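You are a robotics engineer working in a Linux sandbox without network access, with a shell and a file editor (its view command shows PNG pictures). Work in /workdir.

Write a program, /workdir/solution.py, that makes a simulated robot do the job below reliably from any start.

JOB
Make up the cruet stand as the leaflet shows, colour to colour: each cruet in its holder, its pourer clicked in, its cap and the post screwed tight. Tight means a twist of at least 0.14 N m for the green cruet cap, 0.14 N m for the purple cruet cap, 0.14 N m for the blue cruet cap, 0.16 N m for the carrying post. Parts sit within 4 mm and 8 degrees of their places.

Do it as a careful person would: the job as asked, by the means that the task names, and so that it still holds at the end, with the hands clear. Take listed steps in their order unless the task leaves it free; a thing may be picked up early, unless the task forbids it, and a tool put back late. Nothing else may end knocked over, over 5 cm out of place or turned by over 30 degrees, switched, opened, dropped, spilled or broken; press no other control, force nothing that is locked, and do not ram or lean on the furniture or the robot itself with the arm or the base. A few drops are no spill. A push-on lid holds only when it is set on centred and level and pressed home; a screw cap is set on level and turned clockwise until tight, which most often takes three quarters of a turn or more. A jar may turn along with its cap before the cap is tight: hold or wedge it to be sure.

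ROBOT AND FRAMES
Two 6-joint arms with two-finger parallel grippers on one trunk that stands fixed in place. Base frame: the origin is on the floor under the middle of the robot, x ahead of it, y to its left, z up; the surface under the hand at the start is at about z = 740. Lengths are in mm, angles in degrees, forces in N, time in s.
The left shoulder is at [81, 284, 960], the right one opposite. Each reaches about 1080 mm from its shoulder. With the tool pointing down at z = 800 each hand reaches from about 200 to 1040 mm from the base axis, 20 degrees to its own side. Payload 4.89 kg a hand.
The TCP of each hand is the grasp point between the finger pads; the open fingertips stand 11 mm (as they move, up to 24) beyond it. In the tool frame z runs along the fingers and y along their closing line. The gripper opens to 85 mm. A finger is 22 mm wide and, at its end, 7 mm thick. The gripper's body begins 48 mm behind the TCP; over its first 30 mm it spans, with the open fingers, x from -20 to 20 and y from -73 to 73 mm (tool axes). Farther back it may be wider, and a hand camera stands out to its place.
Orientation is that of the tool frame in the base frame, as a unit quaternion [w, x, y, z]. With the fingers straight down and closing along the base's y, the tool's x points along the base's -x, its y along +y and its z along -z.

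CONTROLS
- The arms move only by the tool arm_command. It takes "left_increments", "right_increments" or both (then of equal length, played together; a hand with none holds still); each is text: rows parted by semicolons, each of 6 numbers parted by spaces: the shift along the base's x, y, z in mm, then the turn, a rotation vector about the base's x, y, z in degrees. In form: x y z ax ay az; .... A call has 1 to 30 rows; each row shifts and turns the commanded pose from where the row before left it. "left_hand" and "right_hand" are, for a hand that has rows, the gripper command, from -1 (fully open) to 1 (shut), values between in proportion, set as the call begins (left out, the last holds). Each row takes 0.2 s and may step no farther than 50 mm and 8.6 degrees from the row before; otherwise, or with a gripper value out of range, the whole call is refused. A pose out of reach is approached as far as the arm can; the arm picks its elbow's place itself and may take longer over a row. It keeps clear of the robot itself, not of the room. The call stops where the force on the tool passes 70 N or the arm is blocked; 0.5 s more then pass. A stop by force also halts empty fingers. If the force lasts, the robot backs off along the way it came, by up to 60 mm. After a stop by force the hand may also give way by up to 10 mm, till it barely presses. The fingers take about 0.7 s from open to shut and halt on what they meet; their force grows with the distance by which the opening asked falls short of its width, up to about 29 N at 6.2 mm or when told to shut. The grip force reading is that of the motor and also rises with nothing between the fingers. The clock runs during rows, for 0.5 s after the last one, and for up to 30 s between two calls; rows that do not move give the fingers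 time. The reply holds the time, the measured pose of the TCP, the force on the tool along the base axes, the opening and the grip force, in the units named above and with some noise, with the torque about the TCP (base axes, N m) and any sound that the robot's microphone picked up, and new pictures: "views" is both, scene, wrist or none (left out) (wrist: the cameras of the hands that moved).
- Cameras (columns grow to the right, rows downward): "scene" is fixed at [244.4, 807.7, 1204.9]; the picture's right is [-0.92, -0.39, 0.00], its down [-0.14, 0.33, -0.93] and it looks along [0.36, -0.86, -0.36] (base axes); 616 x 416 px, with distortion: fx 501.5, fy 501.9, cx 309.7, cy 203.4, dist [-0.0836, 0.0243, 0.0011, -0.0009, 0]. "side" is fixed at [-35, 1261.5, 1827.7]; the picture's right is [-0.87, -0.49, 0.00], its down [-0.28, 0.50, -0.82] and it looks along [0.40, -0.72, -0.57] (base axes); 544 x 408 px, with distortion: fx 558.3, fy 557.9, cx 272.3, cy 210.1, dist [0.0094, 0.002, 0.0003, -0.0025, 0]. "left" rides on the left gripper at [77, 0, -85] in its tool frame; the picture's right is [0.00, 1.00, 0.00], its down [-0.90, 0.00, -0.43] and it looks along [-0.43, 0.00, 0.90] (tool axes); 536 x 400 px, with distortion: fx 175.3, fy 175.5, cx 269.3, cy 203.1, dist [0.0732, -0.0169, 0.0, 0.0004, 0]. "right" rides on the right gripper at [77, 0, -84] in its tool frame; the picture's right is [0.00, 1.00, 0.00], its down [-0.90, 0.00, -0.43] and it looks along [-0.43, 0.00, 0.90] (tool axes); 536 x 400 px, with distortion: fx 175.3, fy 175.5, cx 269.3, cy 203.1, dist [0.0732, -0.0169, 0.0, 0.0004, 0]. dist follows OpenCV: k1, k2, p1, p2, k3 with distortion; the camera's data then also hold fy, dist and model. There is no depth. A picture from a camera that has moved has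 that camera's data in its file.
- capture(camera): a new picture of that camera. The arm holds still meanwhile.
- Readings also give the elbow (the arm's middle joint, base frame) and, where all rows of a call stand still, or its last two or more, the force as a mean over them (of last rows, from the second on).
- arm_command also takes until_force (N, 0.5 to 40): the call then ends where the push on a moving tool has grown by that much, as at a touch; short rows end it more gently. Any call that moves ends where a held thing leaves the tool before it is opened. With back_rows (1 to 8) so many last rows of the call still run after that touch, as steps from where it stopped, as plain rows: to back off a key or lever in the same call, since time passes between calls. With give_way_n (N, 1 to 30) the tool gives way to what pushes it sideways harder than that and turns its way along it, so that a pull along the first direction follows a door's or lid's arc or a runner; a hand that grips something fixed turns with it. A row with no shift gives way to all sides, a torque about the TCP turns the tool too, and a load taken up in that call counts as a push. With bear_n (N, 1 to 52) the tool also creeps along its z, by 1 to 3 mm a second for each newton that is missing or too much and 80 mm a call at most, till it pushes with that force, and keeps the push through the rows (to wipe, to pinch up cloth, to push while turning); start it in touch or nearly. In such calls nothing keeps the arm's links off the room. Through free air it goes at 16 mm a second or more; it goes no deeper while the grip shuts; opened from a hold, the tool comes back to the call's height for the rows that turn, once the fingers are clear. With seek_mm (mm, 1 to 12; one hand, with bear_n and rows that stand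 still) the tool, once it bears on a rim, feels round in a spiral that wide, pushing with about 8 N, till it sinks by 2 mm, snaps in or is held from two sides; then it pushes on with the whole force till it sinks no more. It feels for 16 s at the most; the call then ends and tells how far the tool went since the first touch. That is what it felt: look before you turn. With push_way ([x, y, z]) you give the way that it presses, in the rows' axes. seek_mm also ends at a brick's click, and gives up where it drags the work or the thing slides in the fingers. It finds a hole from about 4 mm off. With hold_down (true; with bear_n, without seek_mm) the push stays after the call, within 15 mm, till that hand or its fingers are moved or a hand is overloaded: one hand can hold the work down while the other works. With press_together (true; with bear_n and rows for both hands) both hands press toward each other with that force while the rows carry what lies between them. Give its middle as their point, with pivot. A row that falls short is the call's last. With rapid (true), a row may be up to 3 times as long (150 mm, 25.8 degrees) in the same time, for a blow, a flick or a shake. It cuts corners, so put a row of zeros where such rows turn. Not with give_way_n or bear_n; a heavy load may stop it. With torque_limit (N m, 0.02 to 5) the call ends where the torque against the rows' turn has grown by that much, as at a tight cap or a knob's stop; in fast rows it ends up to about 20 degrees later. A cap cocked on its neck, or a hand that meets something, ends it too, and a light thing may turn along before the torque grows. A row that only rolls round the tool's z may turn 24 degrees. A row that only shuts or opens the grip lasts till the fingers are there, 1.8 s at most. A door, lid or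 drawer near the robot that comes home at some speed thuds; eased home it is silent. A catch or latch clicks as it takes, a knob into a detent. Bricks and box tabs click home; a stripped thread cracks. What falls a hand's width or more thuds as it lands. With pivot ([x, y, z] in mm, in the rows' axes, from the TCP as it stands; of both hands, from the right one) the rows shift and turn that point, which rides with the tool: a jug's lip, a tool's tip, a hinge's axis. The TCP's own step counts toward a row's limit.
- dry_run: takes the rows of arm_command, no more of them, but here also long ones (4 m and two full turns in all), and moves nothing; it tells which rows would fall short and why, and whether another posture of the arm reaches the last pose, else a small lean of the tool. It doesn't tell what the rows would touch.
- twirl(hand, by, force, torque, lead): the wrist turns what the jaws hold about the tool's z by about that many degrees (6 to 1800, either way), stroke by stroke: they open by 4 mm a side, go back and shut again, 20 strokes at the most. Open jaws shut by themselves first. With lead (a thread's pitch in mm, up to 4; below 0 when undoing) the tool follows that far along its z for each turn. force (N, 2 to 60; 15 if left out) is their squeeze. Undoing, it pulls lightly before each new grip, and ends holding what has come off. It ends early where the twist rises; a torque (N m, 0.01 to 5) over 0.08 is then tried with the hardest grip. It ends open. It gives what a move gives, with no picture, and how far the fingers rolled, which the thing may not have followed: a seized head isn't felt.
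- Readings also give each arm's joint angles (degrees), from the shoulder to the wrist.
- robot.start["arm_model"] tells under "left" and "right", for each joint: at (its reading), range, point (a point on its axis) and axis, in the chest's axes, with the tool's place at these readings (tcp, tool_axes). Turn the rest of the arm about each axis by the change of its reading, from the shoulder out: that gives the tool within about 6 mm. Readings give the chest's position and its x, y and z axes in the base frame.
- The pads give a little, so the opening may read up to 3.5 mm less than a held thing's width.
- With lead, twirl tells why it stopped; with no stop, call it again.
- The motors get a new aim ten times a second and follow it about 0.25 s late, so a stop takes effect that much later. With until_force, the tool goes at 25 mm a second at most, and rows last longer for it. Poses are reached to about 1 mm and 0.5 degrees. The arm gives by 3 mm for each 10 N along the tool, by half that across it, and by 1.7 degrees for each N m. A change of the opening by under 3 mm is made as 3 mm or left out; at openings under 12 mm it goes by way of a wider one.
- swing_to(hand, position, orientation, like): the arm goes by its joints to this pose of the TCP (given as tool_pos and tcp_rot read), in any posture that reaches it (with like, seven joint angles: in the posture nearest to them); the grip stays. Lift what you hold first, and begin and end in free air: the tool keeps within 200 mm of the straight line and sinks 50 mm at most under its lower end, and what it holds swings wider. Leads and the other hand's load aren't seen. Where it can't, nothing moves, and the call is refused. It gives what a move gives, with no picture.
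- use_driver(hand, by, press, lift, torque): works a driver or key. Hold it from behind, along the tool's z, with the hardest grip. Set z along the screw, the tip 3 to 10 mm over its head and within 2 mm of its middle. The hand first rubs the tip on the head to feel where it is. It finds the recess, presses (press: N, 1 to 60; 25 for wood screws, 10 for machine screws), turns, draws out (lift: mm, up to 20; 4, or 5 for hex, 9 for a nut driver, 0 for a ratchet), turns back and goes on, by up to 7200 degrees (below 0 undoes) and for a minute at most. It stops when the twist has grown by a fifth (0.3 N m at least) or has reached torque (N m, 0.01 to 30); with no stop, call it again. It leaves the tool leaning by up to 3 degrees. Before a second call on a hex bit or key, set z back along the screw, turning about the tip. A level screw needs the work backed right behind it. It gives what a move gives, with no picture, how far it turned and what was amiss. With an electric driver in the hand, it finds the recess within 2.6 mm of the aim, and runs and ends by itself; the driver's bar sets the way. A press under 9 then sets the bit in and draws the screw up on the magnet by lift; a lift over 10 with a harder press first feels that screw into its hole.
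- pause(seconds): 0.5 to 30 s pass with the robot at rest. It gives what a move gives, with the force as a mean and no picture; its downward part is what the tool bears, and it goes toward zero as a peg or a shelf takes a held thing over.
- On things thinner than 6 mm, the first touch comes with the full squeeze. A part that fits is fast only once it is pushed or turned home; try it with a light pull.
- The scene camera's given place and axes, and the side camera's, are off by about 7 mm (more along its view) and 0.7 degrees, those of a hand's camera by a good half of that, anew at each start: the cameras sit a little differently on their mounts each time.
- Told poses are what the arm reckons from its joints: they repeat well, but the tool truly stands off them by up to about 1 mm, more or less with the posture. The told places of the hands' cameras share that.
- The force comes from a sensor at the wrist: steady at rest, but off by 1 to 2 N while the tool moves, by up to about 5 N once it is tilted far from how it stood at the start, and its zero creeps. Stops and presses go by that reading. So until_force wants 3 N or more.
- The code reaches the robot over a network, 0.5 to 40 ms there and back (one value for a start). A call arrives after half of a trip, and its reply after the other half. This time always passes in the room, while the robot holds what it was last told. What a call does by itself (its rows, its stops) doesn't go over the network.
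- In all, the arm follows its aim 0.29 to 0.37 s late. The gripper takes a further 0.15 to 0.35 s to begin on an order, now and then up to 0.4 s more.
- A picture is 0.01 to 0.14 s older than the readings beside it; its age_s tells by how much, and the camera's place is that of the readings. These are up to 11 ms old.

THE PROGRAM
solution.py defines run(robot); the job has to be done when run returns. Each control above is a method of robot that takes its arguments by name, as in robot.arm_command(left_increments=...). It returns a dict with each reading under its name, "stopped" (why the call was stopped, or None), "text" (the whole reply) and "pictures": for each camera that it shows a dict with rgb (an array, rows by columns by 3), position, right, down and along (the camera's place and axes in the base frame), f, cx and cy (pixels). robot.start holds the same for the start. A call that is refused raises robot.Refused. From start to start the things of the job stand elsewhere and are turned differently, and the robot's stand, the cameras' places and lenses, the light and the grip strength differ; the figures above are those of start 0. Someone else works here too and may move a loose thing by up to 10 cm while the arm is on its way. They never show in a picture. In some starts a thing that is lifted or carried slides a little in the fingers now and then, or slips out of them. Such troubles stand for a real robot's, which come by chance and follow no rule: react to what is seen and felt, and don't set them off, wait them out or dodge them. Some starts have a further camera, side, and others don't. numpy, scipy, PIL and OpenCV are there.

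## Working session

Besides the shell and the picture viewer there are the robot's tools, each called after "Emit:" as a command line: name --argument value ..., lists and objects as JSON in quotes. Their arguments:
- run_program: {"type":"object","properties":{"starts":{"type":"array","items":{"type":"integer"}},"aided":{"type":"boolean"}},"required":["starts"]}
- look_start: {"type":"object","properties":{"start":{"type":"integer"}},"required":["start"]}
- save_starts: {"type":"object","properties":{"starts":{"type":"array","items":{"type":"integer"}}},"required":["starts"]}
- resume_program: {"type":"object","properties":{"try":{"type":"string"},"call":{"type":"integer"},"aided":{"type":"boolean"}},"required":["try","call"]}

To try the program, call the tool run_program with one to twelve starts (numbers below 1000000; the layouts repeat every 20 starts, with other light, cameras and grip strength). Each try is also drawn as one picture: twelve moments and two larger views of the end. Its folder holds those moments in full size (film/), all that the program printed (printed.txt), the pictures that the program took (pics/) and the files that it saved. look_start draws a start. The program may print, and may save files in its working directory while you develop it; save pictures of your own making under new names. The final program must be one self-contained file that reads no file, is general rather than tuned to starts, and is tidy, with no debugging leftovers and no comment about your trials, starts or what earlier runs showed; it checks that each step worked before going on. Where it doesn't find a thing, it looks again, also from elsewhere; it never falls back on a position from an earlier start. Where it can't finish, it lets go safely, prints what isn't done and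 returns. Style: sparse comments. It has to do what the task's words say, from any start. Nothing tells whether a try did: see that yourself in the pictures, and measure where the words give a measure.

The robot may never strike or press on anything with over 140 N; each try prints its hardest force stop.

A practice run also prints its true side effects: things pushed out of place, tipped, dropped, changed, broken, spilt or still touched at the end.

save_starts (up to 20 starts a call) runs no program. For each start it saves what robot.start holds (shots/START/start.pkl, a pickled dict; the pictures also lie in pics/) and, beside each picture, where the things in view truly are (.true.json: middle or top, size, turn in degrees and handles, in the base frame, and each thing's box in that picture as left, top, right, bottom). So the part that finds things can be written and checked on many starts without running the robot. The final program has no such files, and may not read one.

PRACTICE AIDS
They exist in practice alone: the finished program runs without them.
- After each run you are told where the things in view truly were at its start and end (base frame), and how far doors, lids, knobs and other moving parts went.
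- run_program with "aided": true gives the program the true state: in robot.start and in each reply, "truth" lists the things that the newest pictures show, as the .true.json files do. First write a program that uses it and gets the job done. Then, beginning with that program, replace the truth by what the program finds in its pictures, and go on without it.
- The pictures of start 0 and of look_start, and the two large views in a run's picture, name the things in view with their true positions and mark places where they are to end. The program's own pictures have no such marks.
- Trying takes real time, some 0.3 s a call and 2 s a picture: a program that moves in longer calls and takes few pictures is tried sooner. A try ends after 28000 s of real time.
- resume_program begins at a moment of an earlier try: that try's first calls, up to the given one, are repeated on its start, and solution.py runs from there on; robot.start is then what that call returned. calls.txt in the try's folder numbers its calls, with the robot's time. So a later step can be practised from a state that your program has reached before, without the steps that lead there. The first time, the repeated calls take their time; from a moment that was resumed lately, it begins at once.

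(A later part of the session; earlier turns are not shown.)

View /workdir/runs/032_start600/film.png

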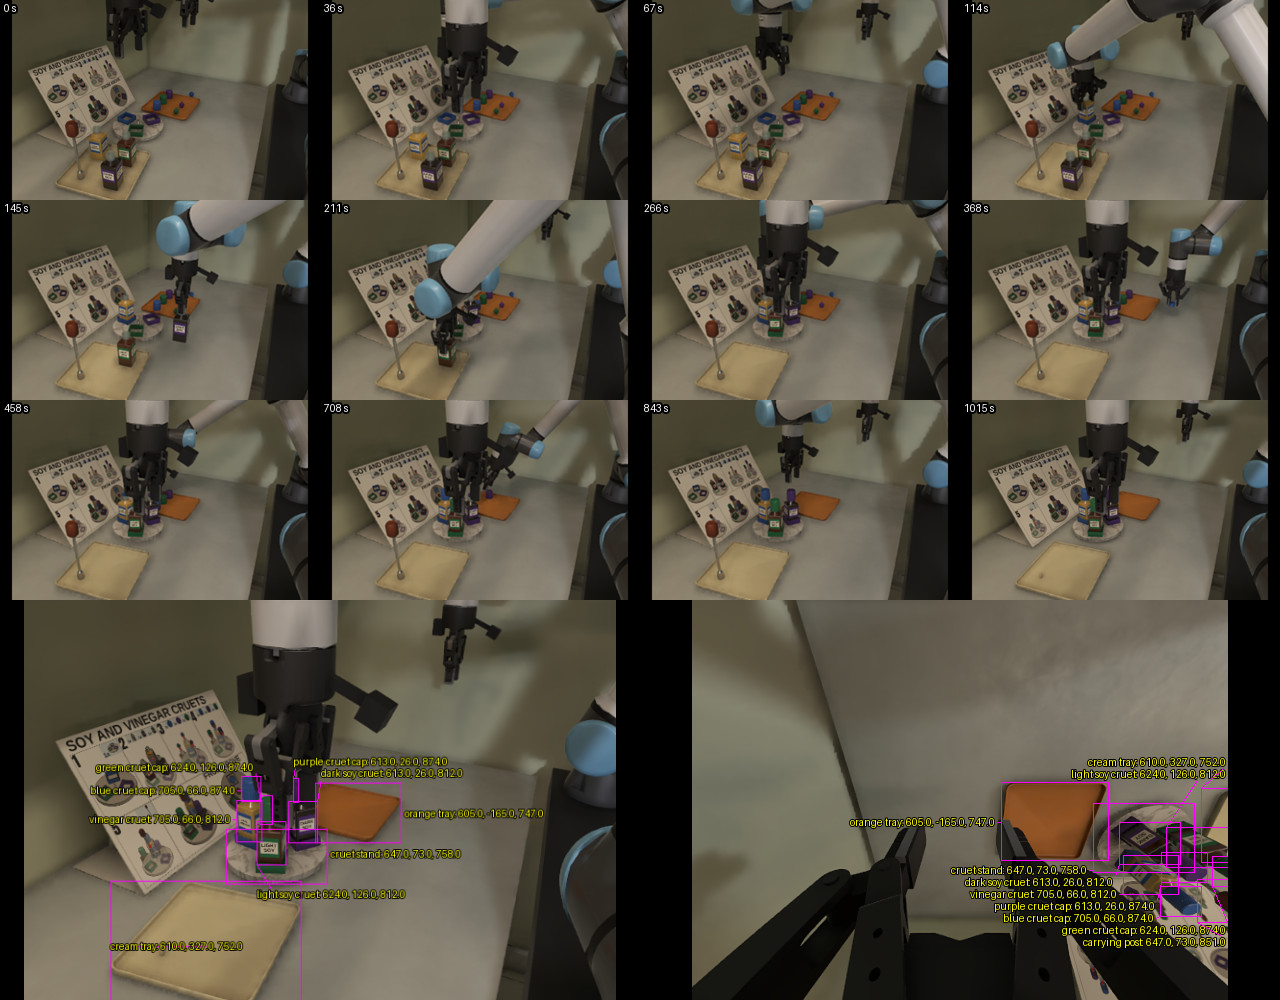

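View /workdir/runs/032_start609/film.png

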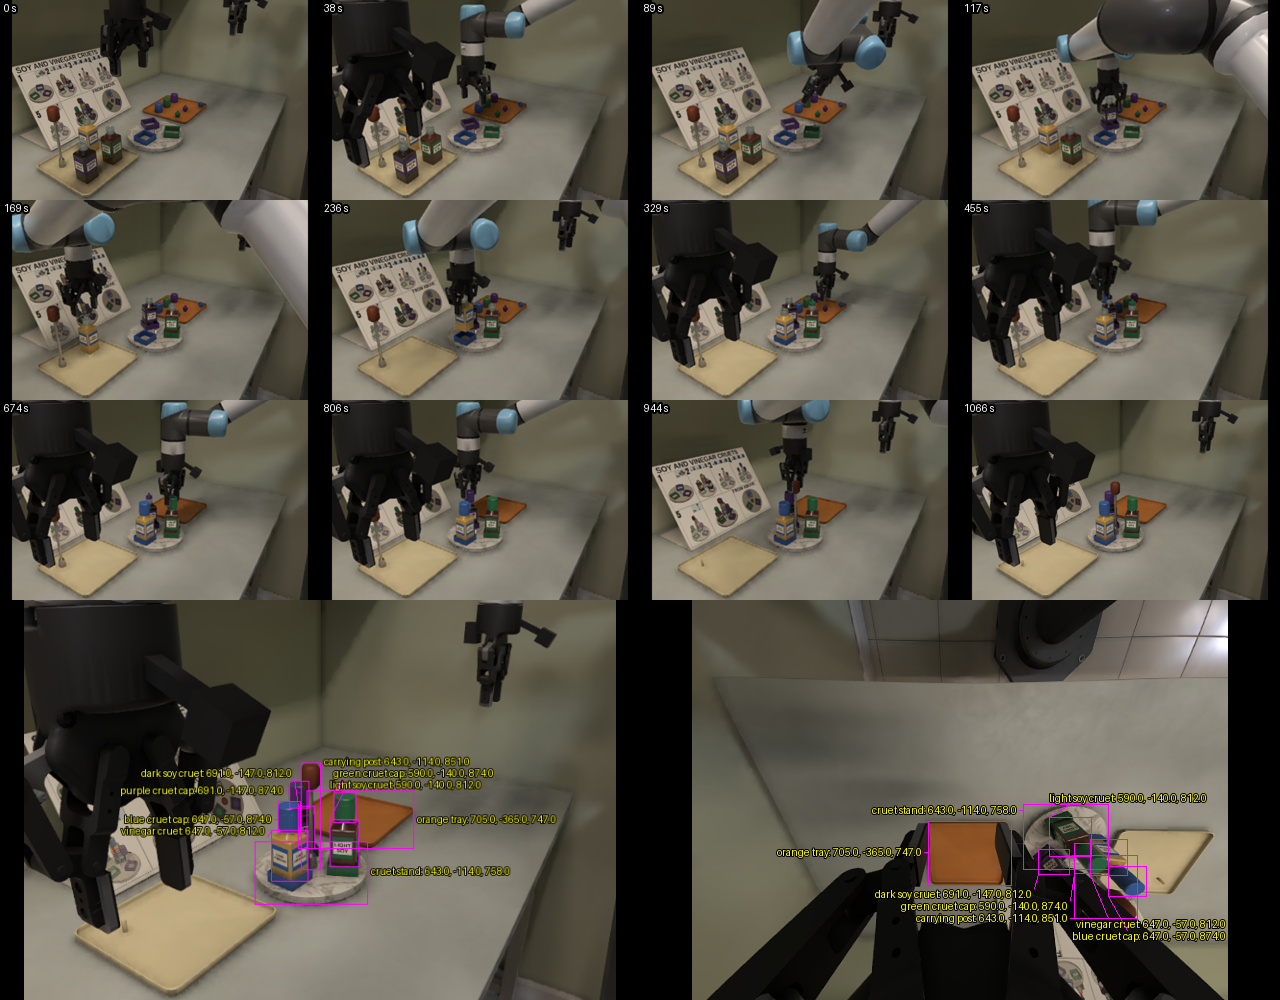

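Emit:
run_program --starts '[610,611,612,613,614,615,616,617,618,619]'

```text
start 610: the program ran to its end; ended at 1041 s after 461 calls; force stops 0; side effects: none; picture: runs/033_start610/film.png
truly, at the start (base frame, mm): cruet stand middle [702.0, -57.0, 758.0], turned -98.0 degrees; light soy cruet middle [655.0, 135.0, 800.0], turned -90.0 degrees; dark soy cruet middle [655.0, 235.0, 800.0], turned -90.0 degrees; vinegar cruet middle [755.0, 135.0, 800.0], turned -90.0 degrees; green pourer middle [668.0, -243.0, 758.0], turned 87.0 degrees; green cruet cap middle [759.0, -316.0, 764.0], turned 87.0 degrees; purple pourer middle [664.0, -310.0, 758.0], turned 87.0 degrees; purple cruet cap middle [755.0, -384.0, 764.0], turned 87.0 degrees; blue pourer middle [658.0, -392.0, 755.0], turned -170.0 degrees; blue cruet cap middle [763.0, -248.0, 764.0], turned 87.0 degrees; carrying post middle [760.0, 240.0, 839.0], turned 90.0 degrees; cream tray middle [705.0, 185.0, 752.0], turned -90.0 degrees
truly, at the end (base frame, mm): cruet stand middle [702.0, -57.0, 758.0], turned -98.0 degrees; light soy cruet middle [681.0, -3.0, 812.0], turned -71.0 degrees; dark soy cruet middle [666.0, -103.0, 812.0], turned -131.0 degrees; vinegar cruet middle [760.0, -65.0, 812.0], turned -101.0 degrees; green pourer middle [681.0, -3.0, 875.0], turned 110.0 degrees; green cruet cap middle [681.0, -3.0, 874.0], turned 53.0 degrees; purple pourer middle [666.0, -103.0, 875.0], turned 45.0 degrees; purple cruet cap middle [666.0, -103.0, 874.0], turned 85.0 degrees; blue pourer middle [760.0, -65.0, 875.0], turned 96.0 degrees; blue cruet cap middle [760.0, -65.0, 874.0], turned 83.0 degrees; carrying post middle [702.0, -57.0, 851.0], turned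 95.0 degrees; orange tray middle [714.0, -313.0, 747.0], turned -93.0 degrees
The blue cap stands a twist of 0.20 N m.
The green cap stands a twist of 0.20 N m.
Trouble: the purple cap is no longer where it was.
The purple cap stands a twist of 0.24 N m.
The post stands a twist of 0.26 N m.
The cruet stand is made up.

start 611: the program ran to its end; ended at 993 s after 443 calls; force stops 0; side effects: none; picture: runs/033_start611/film.png
truly, at the start (base frame, mm): cruet stand middle [679.0, -79.0, 758.0], turned -88.0 degrees; light soy cruet middle [614.0, 136.0, 800.0], turned -91.0 degrees; dark soy cruet middle [615.0, 236.0, 800.0], turned -91.0 degrees; vinegar cruet middle [714.0, 134.0, 800.0], turned -91.0 degrees; green pourer middle [605.0, -247.0, 758.0], turned 90.0 degrees; green cruet cap middle [700.0, -315.0, 764.0], turned 90.0 degrees; purple pourer middle [605.0, -315.0, 758.0], turned 90.0 degrees; purple cruet cap middle [700.0, -383.0, 764.0], turned 90.0 degrees; blue pourer middle [500.0, -362.0, 751.0], turned -47.0 degrees; blue cruet cap middle [700.0, -247.0, 764.0], turned 90.0 degrees; carrying post middle [720.0, 239.0, 839.0], turned 89.0 degrees; orange tray middle [655.0, -315.0, 747.0], turned -90.0 degrees; cream tray middle [664.0, 185.0, 752.0], turned -91.0 degrees
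truly, at the end (base frame, mm): cruet stand middle [679.0, -79.0, 758.0], turned -88.0 degrees; light soy cruet middle [648.0, -30.0, 812.0], turned -60.0 degrees; dark soy cruet middle [653.0, -131.0, 812.0], turned -120.0 degrees; vinegar cruet middle [737.0, -77.0, 812.0], turned -90.0 degrees; green pourer middle [648.0, -30.0, 875.0], turned 117.0 degrees; green cruet cap middle [648.0, -30.0, 874.0], turned 87.0 degrees; purple pourer middle [653.0, -131.0, 875.0], turned 59.0 degrees; purple cruet cap middle [653.0, -131.0, 874.0], turned 87.0 degrees; blue pourer middle [737.0, -77.0, 875.0], turned 112.0 degrees; blue cruet cap middle [737.0, -77.0, 874.0], turned 89.0 degrees; carrying post middle [679.0, -79.0, 851.0], turned 95.0 degrees; orange tray middle [655.0, -315.0, 747.0], turned -90.0 degrees; cream tray middle [664.0, 185.0, 752.0], turned -91.0 degrees
The blue cap stands a twist of 0.24 N m.
The green cap stands a twist of 0.27 N m.
The purple cap stands a twist of 0.24 N m.
The post stands a twist of 0.25 N m.
The cruet stand is made up.

start 612: the program ran to its end; ended at 1035 s after 459 calls; force stops 0; side effects: none; picture: runs/033_start612/film.png
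truly, at the start (base frame, mm): cruet stand middle [631.0, -10.0, 758.0], turned -95.0 degrees; light soy cruet middle [554.0, 189.0, 800.0], turned -89.0 degrees; dark soy cruet middle [551.0, 289.0, 800.0], turned -89.0 degrees; vinegar cruet middle [654.0, 192.0, 800.0], turned -89.0 degrees; green pourer middle [570.0, -204.0, 758.0], turned 80.0 degrees; green cruet cap middle [652.0, -288.0, 764.0], turned 80.0 degrees; purple pourer middle [559.0, -271.0, 758.0], turned 80.0 degrees; purple cruet cap middle [640.0, -355.0, 764.0], turned 80.0 degrees; blue pourer middle [466.0, -378.0, 751.0], turned -84.0 degrees; blue cruet cap middle [664.0, -221.0, 764.0], turned 80.0 degrees; carrying post middle [656.0, 297.0, 839.0], turned 91.0 degrees; cream tray middle [602.0, 240.0, 752.0], turned -89.0 degrees; orange tray middle [608.0, -280.0, 747.0], turned -100.0 degrees; leaflet middle [860.0, 44.0, 873.0], turned -90.0 degrees
truly, at the end (base frame, mm): cruet stand middle [631.0, -10.0, 758.0], turned -95.0 degrees; light soy cruet middle [607.0, 43.0, 812.0], turned -68.0 degrees; dark soy cruet middle [597.0, -57.0, 812.0], turned -128.0 degrees; vinegar cruet middle [689.0, -16.0, 812.0], turned -98.0 degrees; green pourer middle [607.0, 43.0, 875.0], turned 107.0 degrees; green cruet cap middle [607.0, 43.0, 874.0], turned 48.0 degrees; purple pourer middle [597.0, -57.0, 875.0], turned 48.0 degrees; purple cruet cap middle [597.0, -57.0, 874.0], turned 81.0 degrees; blue pourer middle [689.0, -16.0, 875.0], turned 76.0 degrees; blue cruet cap middle [689.0, -16.0, 874.0], turned 47.0 degrees; carrying post middle [631.0, -10.0, 851.0], turned 97.0 degrees; orange tray middle [608.0, -280.0, 747.0], turned -100.0 degrees; cream tray middle [602.0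, 240.0, 752.0], turned -89.0 degrees
The blue cap stands a twist of 0.20 N m.
The green cap stands a twist of 0.28 N m.
Trouble: the purple cap is no longer where it was.
The purple cap stands a twist of 0.25 N m.
The post stands a twist of 0.25 N m.
The cruet stand is made up.

start 613: the program ran to its end; ended at 1020 s after 462 calls; force stops 0; side effects: none; picture: runs/033_start613/film.png
truly, at the start (base frame, mm): cruet stand middle [741.0, -54.0, 758.0], turned -88.0 degrees; light soy cruet middle [711.0, 146.0, 800.0], turned -97.0 degrees; dark soy cruet middle [723.0, 246.0, 800.0], turned -97.0 degrees; vinegar cruet middle [810.0, 134.0, 800.0], turned -97.0 degrees; green pourer middle [705.0, -247.0, 758.0], turned 90.0 degrees; green cruet cap middle [800.0, -315.0, 764.0], turned 90.0 degrees; purple pourer middle [705.0, -315.0, 758.0], turned 90.0 degrees; purple cruet cap middle [800.0, -383.0, 764.0], turned 90.0 degrees; blue pourer middle [627.0, -320.0, 751.0], turned 155.0 degrees; blue cruet cap middle [800.0, -247.0, 764.0], turned 90.0 degrees; carrying post middle [828.0, 238.0, 839.0], turned 83.0 degrees; orange tray middle [755.0, -315.0, 747.0], turned -90.0 degrees; cream tray middle [767.0, 190.0, 752.0], turned -97.0 degrees
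truly, at the end (base frame, mm): cruet stand middle [741.0, -53.0, 758.0], turned -88.0 degrees; light soy cruet middle [710.0, -4.0, 812.0], turned -61.0 degrees; dark soy cruet middle [713.0, -105.0, 812.0], turned -121.0 degrees; vinegar cruet middle [799.0, -52.0, 812.0], turned -91.0 degrees; green pourer middle [710.0, -4.0, 875.0], turned 117.0 degrees; green cruet cap middle [710.0, -4.0, 874.0], turned 117.0 degrees; purple pourer middle [713.0, -105.0, 875.0], turned 60.0 degrees; purple cruet cap middle [713.0, -105.0, 874.0], turned 88.0 degrees; blue pourer middle [799.0, -52.0, 875.0], turned 32.0 degrees; blue cruet cap middle [799.0, -52.0, 874.0], turned 87.0 degrees; carrying post middle [741.0, -53.0, 851.0], turned 88.0 degrees
Trouble: the purple pourer is no longer where it was.
The blue cap stands a twist of 0.25 N m.
The green cap stands a twist of 0.23 N m.
The purple cap stands a twist of 0.21 N m.
The post stands a twist of 0.26 N m.
The cruet stand is made up.

start 614: the program ran to its end; ended at 967 s after 449 calls; force stops 0; side effects: none; picture: runs/033_start614/film.png
truly, at the start (base frame, mm): cruet stand middle [705.0, 36.0, 758.0], turned 11.0 degrees; light soy cruet middle [707.0, 233.0, 800.0], turned -91.0 degrees; dark soy cruet middle [710.0, 333.0, 800.0], turned -91.0 degrees; vinegar cruet middle [807.0, 231.0, 800.0], turned -91.0 degrees; green pourer middle [705.0, -147.0, 758.0], turned 90.0 degrees; green cruet cap middle [800.0, -215.0, 764.0], turned 90.0 degrees; purple pourer middle [705.0, -215.0, 758.0], turned 90.0 degrees; purple cruet cap middle [800.0, -283.0, 764.0], turned 90.0 degrees; blue pourer middle [604.0, -263.0, 751.0], turned 36.0 degrees; blue cruet cap middle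 [800.0, -147.0, 764.0], turned 90.0 degrees; carrying post middle [815.0, 336.0, 839.0], turned 89.0 degrees; orange tray middle [755.0, -215.0, 747.0], turned -90.0 degrees
truly, at the end (base frame, mm): cruet stand middle [705.0, 36.0, 758.0], turned 11.0 degrees; light soy cruet middle [661.0, -2.0, 812.0], turned -52.0 degrees; dark soy cruet middle [760.0, 17.0, 812.0], turned -112.0 degrees; vinegar cruet middle [694.0, 93.0, 812.0], turned -82.0 degrees; green pourer middle [661.0, -2.0, 875.0], turned 118.0 degrees; green cruet cap middle [661.0, -2.0, 874.0], turned 98.0 degrees; purple pourer middle [760.0, 17.0, 875.0], turned 88.0 degrees; purple cruet cap middle [760.0, 17.0, 874.0], turned 87.0 degrees; blue pourer middle [694.0, 93.0, 875.0], turned 46.0 degrees; blue cruet cap middle [694.0, 93.0, 874.0], turned 117.0 degrees; carrying post middle [705.0, 36.0, 851.0], turned 91.0 degrees
The blue cap stands a twist of 0.21 N m.
The green cap stands a twist of 0.20 N m.
The purple cap stands a twist of 0.24 N m.
The post stands a twist of 0.23 N m.
The cruet stand is made up.

start 615: the program ran to its end; ended at 961 s after 429 calls; force stops 0; side effects: none; picture: runs/033_start615/film.png
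truly, at the start (base frame, mm): cruet stand middle [581.0, 3.0, 758.0], turned -90.0 degrees; light soy cruet middle [565.0, 202.0, 800.0], turned -92.0 degrees; dark soy cruet middle [569.0, 301.0, 800.0], turned -92.0 degrees; vinegar cruet middle [665.0, 197.0, 800.0], turned -92.0 degrees; green pourer middle [566.0, -193.0, 758.0], turned 82.0 degrees; green cruet cap middle [651.0, -273.0, 764.0], turned 82.0 degrees; purple pourer middle [557.0, -261.0, 758.0], turned 82.0 degrees; purple cruet cap middle [641.0, -341.0, 764.0], turned 82.0 degrees; blue pourer middle [527.0, -316.0, 755.0], turned 55.0 degrees; blue cruet cap middle [660.0, -206.0, 764.0], turned 82.0 degrees; carrying post middle [674.0, 302.0, 839.0], turned 88.0 degrees; orange tray middle [606.0, -267.0, 747.0], turned -98.0 degrees; cream tray middle [617.0, 249.0, 752.0], turned -92.0 degrees
truly, at the end (base frame, mm): cruet stand middle [581.0, 3.0, 758.0], turned -90.0 degrees; light soy cruet middle [553.0, 53.0, 812.0], turned -63.0 degrees; dark soy cruet middle [552.0, -47.0, 812.0], turned -123.0 degrees; vinegar cruet middle [639.0, 2.0, 812.0], turned -93.0 degrees; green pourer middle [553.0, 53.0, 875.0], turned 108.0 degrees; green cruet cap middle [553.0, 53.0, 874.0], turned 80.0 degrees; purple pourer middle [552.0, -47.0, 875.0], turned 49.0 degrees; purple cruet cap middle [552.0, -47.0, 874.0], turned 79.0 degrees; blue pourer middle [639.0, 2.0, 875.0], turned 99.0 degrees; blue cruet cap middle [639.0, 2.0, 874.0], turned 49.0 degrees; carrying post middle [581.0, 3.0, 851.0], turned 93.0 degrees; orange tray middle [606.0, -267.0, 747.0], turned -98.0 degrees; cream tray middle [617.0, 249.0, 752.0], turned -92.0 degrees
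The blue cap stands a twist of 0.48 N m.
The green cap stands a twist of 0.44 N m.
The purple cap stands a twist of 0.23 N m.
The post stands a twist of 0.20 N m.
The cruet stand is made up.

start 616: the program ran to its end; ended at 991 s after 449 calls; force stops 0; side effects: none; picture: runs/033_start616/film.png
truly, at the start (base frame, mm): cruet stand middle [689.0, -13.0, 758.0], turned 77.0 degrees; light soy cruet middle [705.0, 185.0, 800.0], turned -90.0 degrees; dark soy cruet middle [705.0, 285.0, 800.0], turned -90.0 degrees; vinegar cruet middle [805.0, 185.0, 800.0], turned -90.0 degrees; green pourer middle [724.0, -215.0, 758.0], turned 95.0 degrees; green cruet cap middle [825.0, -273.0, 764.0], turned 95.0 degrees; purple pourer middle [730.0, -282.0, 758.0], turned 95.0 degrees; purple cruet cap middle [831.0, -341.0, 764.0], turned 95.0 degrees; blue pourer middle [564.0, -313.0, 751.0], turned -92.0 degrees; blue cruet cap middle [818.0, -206.0, 764.0], turned 95.0 degrees; carrying post middle [810.0, 290.0, 839.0], turned 90.0 degrees; orange tray middle [780.0, -278.0, 747.0], turned -85.0 degrees; cream tray middle [755.0, 235.0, 752.0], turned -90.0 degrees
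truly, at the end (base frame, mm): cruet stand middle [689.0, -13.0, 758.0], turned 76.0 degrees; light soy cruet middle [705.0, -69.0, 812.0], turned -76.0 degrees; dark soy cruet middle [729.0, 29.0, 812.0], turned -136.0 degrees; vinegar cruet middle [633.0, 1.0, 812.0], turned -106.0 degrees; green pourer middle [705.0, -69.0, 875.0], turned 94.0 degrees; green cruet cap middle [705.0, -69.0, 874.0], turned 92.0 degrees; purple pourer middle [729.0, 29.0, 875.0], turned 63.0 degrees; purple cruet cap middle [729.0, 29.0, 874.0], turned 93.0 degrees; blue pourer middle [633.0, 1.0, 875.0], turned 65.0 degrees; blue cruet cap middle [633.0, 1.0, 874.0], turned 92.0 degrees; carrying post middle [689.0, -13.0, 851.0], turned 95.0 degrees
The blue cap stands a twist of 0.23 N m.
The green cap stands a twist of 0.24 N m.
The purple cap stands a twist of 0.21 N m.
The post stands a twist of 0.21 N m.
The cruet stand is made up.

start 617: the program ran to its end; ended at 973 s after 448 calls; force stops 0; side effects: none; picture: runs/033_start617/film.png
truly, at the start (base frame, mm): cruet stand middle [676.0, 26.0, 758.0], turned -88.0 degrees; light soy cruet middle [607.0, 241.0, 800.0], turned -86.0 degrees; dark soy cruet middle [601.0, 341.0, 800.0], turned -86.0 degrees; vinegar cruet middle [707.0, 248.0, 800.0], turned -86.0 degrees; green pourer middle [602.0, -144.0, 758.0], turned 90.0 degrees; green cruet cap middle [697.0, -212.0, 764.0], turned 90.0 degrees; purple pourer middle [602.0, -212.0, 758.0], turned 90.0 degrees; purple cruet cap middle [697.0, -280.0, 764.0], turned 90.0 degrees; blue pourer middle [619.0, -358.0, 751.0], turned -91.0 degrees; blue cruet cap middle [697.0, -144.0, 764.0], turned 90.0 degrees; carrying post middle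 [705.0, 353.0, 839.0], turned 94.0 degrees; cream tray middle [654.0, 295.0, 752.0], turned -86.0 degrees; orange tray middle [652.0, -212.0, 747.0], turned -90.0 degrees
truly, at the end (base frame, mm): cruet stand middle [677.0, 26.0, 758.0], turned -88.0 degrees; light soy cruet middle [646.0, 76.0, 812.0], turned -61.0 degrees; dark soy cruet middle [649.0, -25.0, 812.0], turned -121.0 degrees; vinegar cruet middle [735.0, 28.0, 812.0], turned -91.0 degrees; green pourer middle [646.0, 76.0, 875.0], turned 117.0 degrees; green cruet cap middle [646.0, 76.0, 874.0], turned 117.0 degrees; purple pourer middle [649.0, -25.0, 875.0], turned 58.0 degrees; purple cruet cap middle [649.0, -25.0, 874.0], turned 88.0 degrees; blue pourer middle [735.0, 28.0, 875.0], turned 111.0 degrees; blue cruet cap middle [735.0, 28.0, 874.0], turned 86.0 degrees; carrying post middle [677.0, 26.0, 851.0], turned 104.0 degrees; cream tray middle [654.0, 295.0, 752.0], turned -86.0 degrees; orange tray middle [652.0, -212.0, 747.0], turned -90.0 degrees
The blue cap stands a twist of 0.39 N m.
The green cap stands a twist of 0.20 N m.
The purple cap stands a twist of 0.22 N m.
The post stands a twist of 0.22 N m.
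The cruet stand is made up.

start 618: the program ran to its end; ended at 1160 s after 528 calls; force stops 0; side effects: none; picture: runs/033_start618/film.png
truly, at the start (base frame, mm): cruet stand middle [638.0, 48.0, 758.0], turned -85.0 degrees; light soy cruet middle [557.0, 260.0, 800.0], turned -95.0 degrees; dark soy cruet middle [565.0, 360.0, 800.0], turned -95.0 degrees; vinegar cruet middle [657.0, 252.0, 800.0], turned -95.0 degrees; green pourer middle [554.0, -147.0, 758.0], turned 91.0 degrees; green cruet cap middle [651.0, -213.0, 764.0], turned 91.0 degrees; purple pourer middle [556.0, -215.0, 758.0], turned 91.0 degrees; purple cruet cap middle [652.0, -281.0, 764.0], turned 91.0 degrees; blue pourer middle [456.0, -276.0, 751.0], turned 169.0 degrees; blue cruet cap middle [649.0, -145.0, 764.0], turned 91.0 degrees; carrying post middle [670.0, 356.0, 839.0], turned 85.0 degrees; cream tray middle [611.0, 306.0, 752.0], turned -95.0 degrees; orange tray middle [606.0, -214.0, 747.0], turned -89.0 degrees
truly, at the end (base frame, mm): cruet stand middle [638.0, 48.0, 758.0], turned -85.0 degrees; light soy cruet middle [605.0, 96.0, 812.0], turned -58.0 degrees; dark soy cruet middle [613.0, -4.0, 812.0], turned -118.0 degrees; vinegar cruet middle [696.0, 53.0, 812.0], turned -88.0 degrees; green pourer middle [605.0, 96.0, 875.0], turned 118.0 degrees; green cruet cap middle [605.0, 96.0, 874.0], turned 127.0 degrees; purple pourer middle [613.0, -4.0, 875.0], turned 58.0 degrees; purple cruet cap middle [613.0, -4.0, 874.0], turned 88.0 degrees; blue pourer middle [696.0, 53.0, 875.0], turned 99.0 degrees; blue cruet cap middle [696.0, 53.0, 874.0], turned 97.0 degrees; carrying post middle [638.0, 48.0, 851.0], turned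 88.0 degrees; cream tray middle [611.0, 306.0, 752.0], turned -95.0 degrees; orange tray middle [606.0, -214.0, 747.0], turned -89.0 degrees
The blue cap stands a twist of 0.24 N m.
The green cap stands a twist of 0.23 N m.
The purple cap stands a twist of 0.20 N m.
Trouble: the post left the fingers.
The post stands a twist of 0.23 N m.
The cruet stand is made up.

start 619: the program ran to its end; ended at 1005 s after 445 calls; force stops 0; side effects: none; picture: runs/033_start619/film.png
truly, at the start (base frame, mm): cruet stand middle [632.0, -66.0, 758.0], turned 16.0 degrees; light soy cruet middle [606.0, 164.0, 800.0], turned -100.0 degrees; dark soy cruet middle [623.0, 263.0, 800.0], turned -100.0 degrees; vinegar cruet middle [704.0, 147.0, 800.0], turned -100.0 degrees; green pourer middle [605.0, -247.0, 758.0], turned 90.0 degrees; green cruet cap middle [700.0, -315.0, 764.0], turned 90.0 degrees; purple pourer middle [605.0, -315.0, 758.0], turned 90.0 degrees; purple cruet cap middle [700.0, -383.0, 764.0], turned 90.0 degrees; blue pourer middle [476.0, -363.0, 751.0], turned 95.0 degrees; blue cruet cap middle [700.0, -247.0, 764.0], turned 90.0 degrees; carrying post middle [727.0, 249.0, 839.0], turned 80.0 degrees; orange tray middle [655.0, -315.0, 747.0], turned -90.0 degrees; cream tray middle [664.0, 205.0, 752.0], turned -100.0 degrees
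truly, at the end (base frame, mm): cruet stand middle [632.0, -66.0, 758.0], turned 16.0 degrees; light soy cruet middle [592.0, -107.0, 812.0], turned -137.0 degrees; dark soy cruet middle [688.0, -80.0, 812.0], turned -107.0 degrees; vinegar cruet middle [617.0, -10.0, 812.0], turned -77.0 degrees; green pourer middle [592.0, -107.0, 875.0], turned 87.0 degrees; green cruet cap middle [592.0, -107.0, 874.0], turned 87.0 degrees; purple cruet cap middle [688.0, -80.0, 874.0], turned 87.0 degrees; blue cruet cap middle [617.0, -10.0, 874.0], turned 117.0 degrees; carrying post middle [632.0, -66.0, 851.0], turned 85.0 degrees; orange tray middle [655.0, -315.0, 747.0], turned -90.0 degrees; cream tray middle [664.0, 205.0, 752.0], turned -100.0 degrees
The blue cap stands a twist of 0.23 N m.
The green cap stands a twist of 0.23 N m.
The purple cap stands a twist of 0.21 N m.
The post stands a twist of 0.24 N m.
The cruet stand is made up.
```

View /workdir/runs/033_start618/film.png

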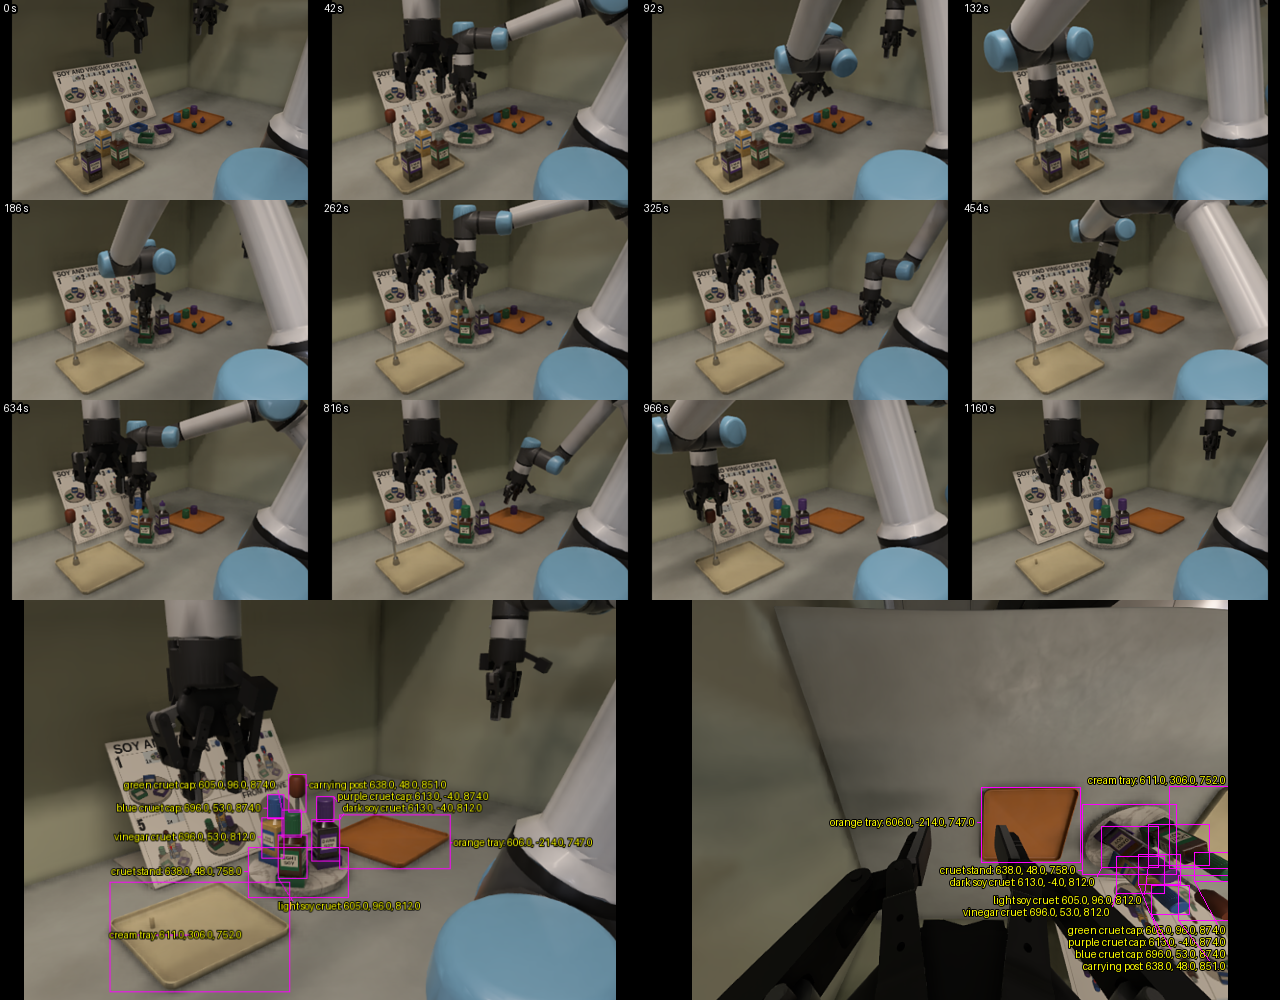

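View /workdir/runs/033_start619/film.png

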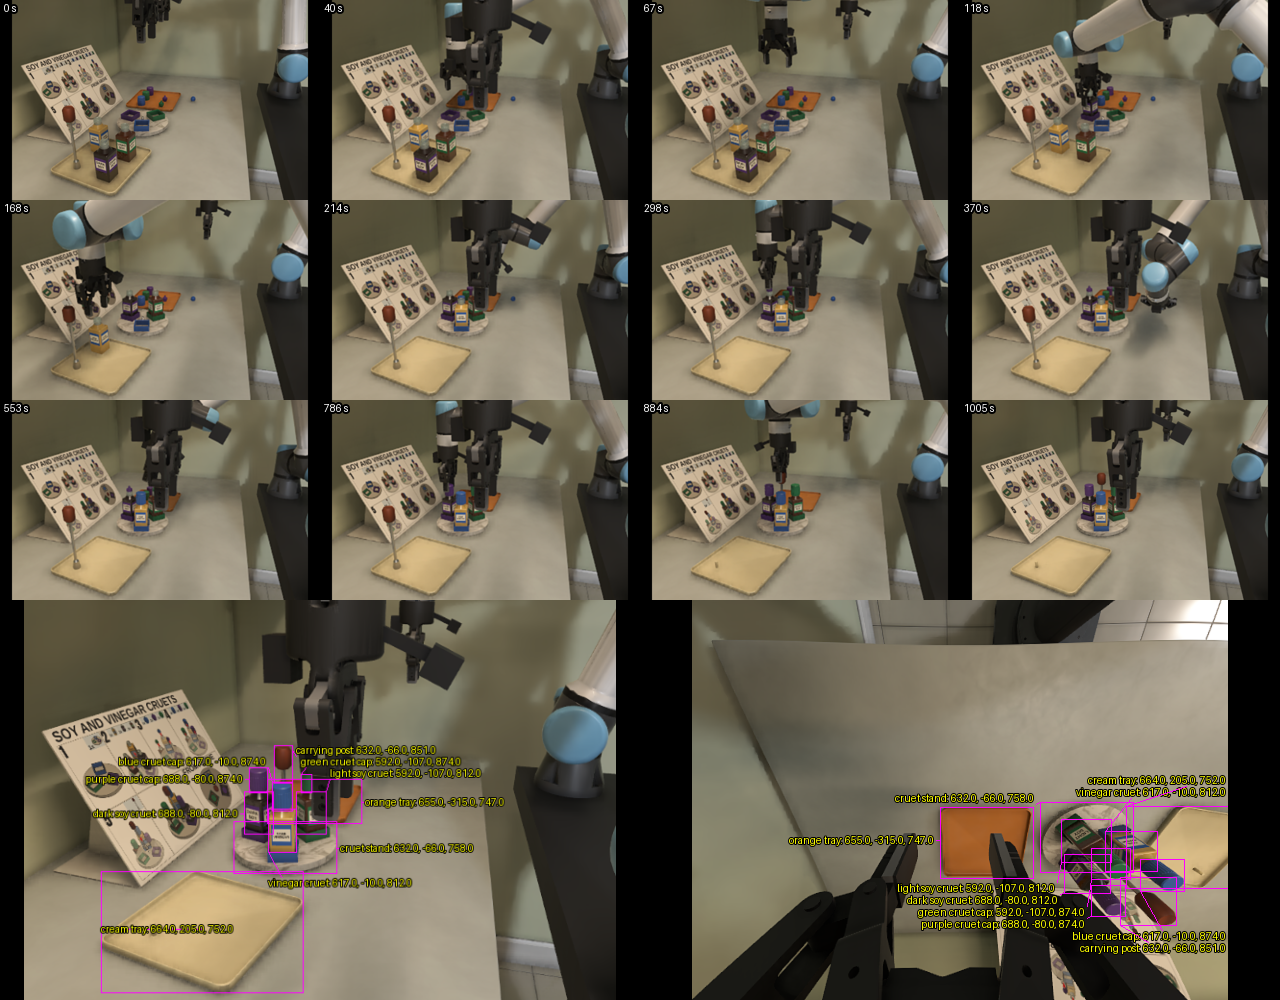

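```bash
cd /workdir; cmp solution.py cand_032.py && cp solution.py final_033.py && echo same; wc -l solution.py; awk 'length > 120' solution.py | wc -l; grep -n "open(\|pickle\|truth\|^import\|^from\|print(" solution.py; grep -n "#" solution.py | grep -v -- "-----"; ls runs/033_start619; for s in runs/032_start60? runs/033_start61?; do echo -n "$(basename $s): snaps $(grep -c snap $s/calls.txt) thuds $(grep -c thud $s/calls.txt) cracks $(grep -c crack $s/calls.txt); "; done; echo; head -3 runs/033_start619/calls.txt | cut -c1-200
```

```text
same
1281 solution.py
0
5:from copy import copy
6:from dataclasses import dataclass
7:from itertools import cycle, islice, product
9:import cv2
10:import numpy as np
11:from scipy.spatial.transform import Rotation
1188:                print(f"The {part.name} stands a twist of {twist:.2f} N m.")
1264:    print(f"Trouble: {trouble}.")
1272:        print(f"Giving up: {trouble}")
1279:            print(trouble)
1281:    print("Not done: " + ", ".join(missing) if missing else "The cruet stand is made up.")
19:# Hue, its tolerance, and the ranges of saturation and of brightness, with the table top taken as white.
112:    skins: list  # tint, convex pieces, the way they face
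113:    probes: list  # tint, points, weight: a coarse template for the search
115:    period: float = 0  # turn after which it looks the same; 0 if round
116:    leans: tuple = ()  # the leans at which it rests when it has fallen over
117:    blind: tuple = ()  # its own boxes that cover its skins
118:    fallen_skins: list = None  # other skins, and another template, for when it lies with its x axis down
168:    else:  # against amber the label's thin bands blur to grey
546:        self.load_bias = np.zeros(3)  # how far off the camera sees the load right after it is taken
683:        self.depth = depth  # how far it goes in past the rim of its seat
684:        self.proud = proud  # how far it then stands above its seat until pressed or screwed home
685:        self.grip = grip  # height of the TCP on it when it stands
686:        self.waist = waist  # where along its axis it is taken when it lies
687:        self.fast = False  # it has been pressed or turned on its seat, and must not be pulled
707:    SAG = 14  # further room under a load, which may slide in the fingers
709:    TORQUE, TIGHT = 0.22, 0.19  # N m: the twist to screw to, and the least that counts as tight
710:    BOWS = (0, 0.1, -0.1, 0.2, -0.2, 0.35, -0.35, 0.5, -0.5)  # how far a way may curve aside, for its length
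1144:                if arm.force[2] < hanging - 2 and arm.feel(below, 11):  # its seat holds it back, so it was in
1167:        part.base.grip = part.seat[2] + part.shape.height - 42  # keeps the palm off the spout from now on
calls.txt
film
film.png
pics
printed.txt
solution.py
032_start600: snaps 0 thuds 0 cracks 0; 032_start601: snaps 0 thuds 0 cracks 0; 032_start602: snaps 0 thuds 0 cracks 0; 032_start603: snaps 0 thuds 0 cracks 0; 032_start604: snaps 0 thuds 0 cracks 0; 032_start605: snaps 0 thuds 0 cracks 0; 032_start606: snaps 0 thuds 0 cracks 0; 032_start607: snaps 0 thuds 0 cracks 0; 032_start608: snaps 0 thuds 0 cracks 0; 032_start609: snaps 0 thuds 0 cracks 0; 033_start610: snaps 0 thuds 0 cracks 0; 033_start611: snaps 0 thuds 0 cracks 0; 033_start612: snaps 0 thuds 0 cracks 0; 033_start613: snaps 0 thuds 0 cracks 0; 033_start614: snaps 0 thuds 0 cracks 0; 033_start615: snaps 0 thuds 0 cracks 0; 033_start616: snaps 0 thuds 0 cracks 0; 033_start617: snaps 0 thuds 0 cracks 0; 033_start618: snaps 0 thuds 0 cracks 0; 033_start619: snaps 0 thuds 0 cracks 0; 
1 2.3 s arm_command
2 6.1 s arm_command
3 8.0 s arm_command
```

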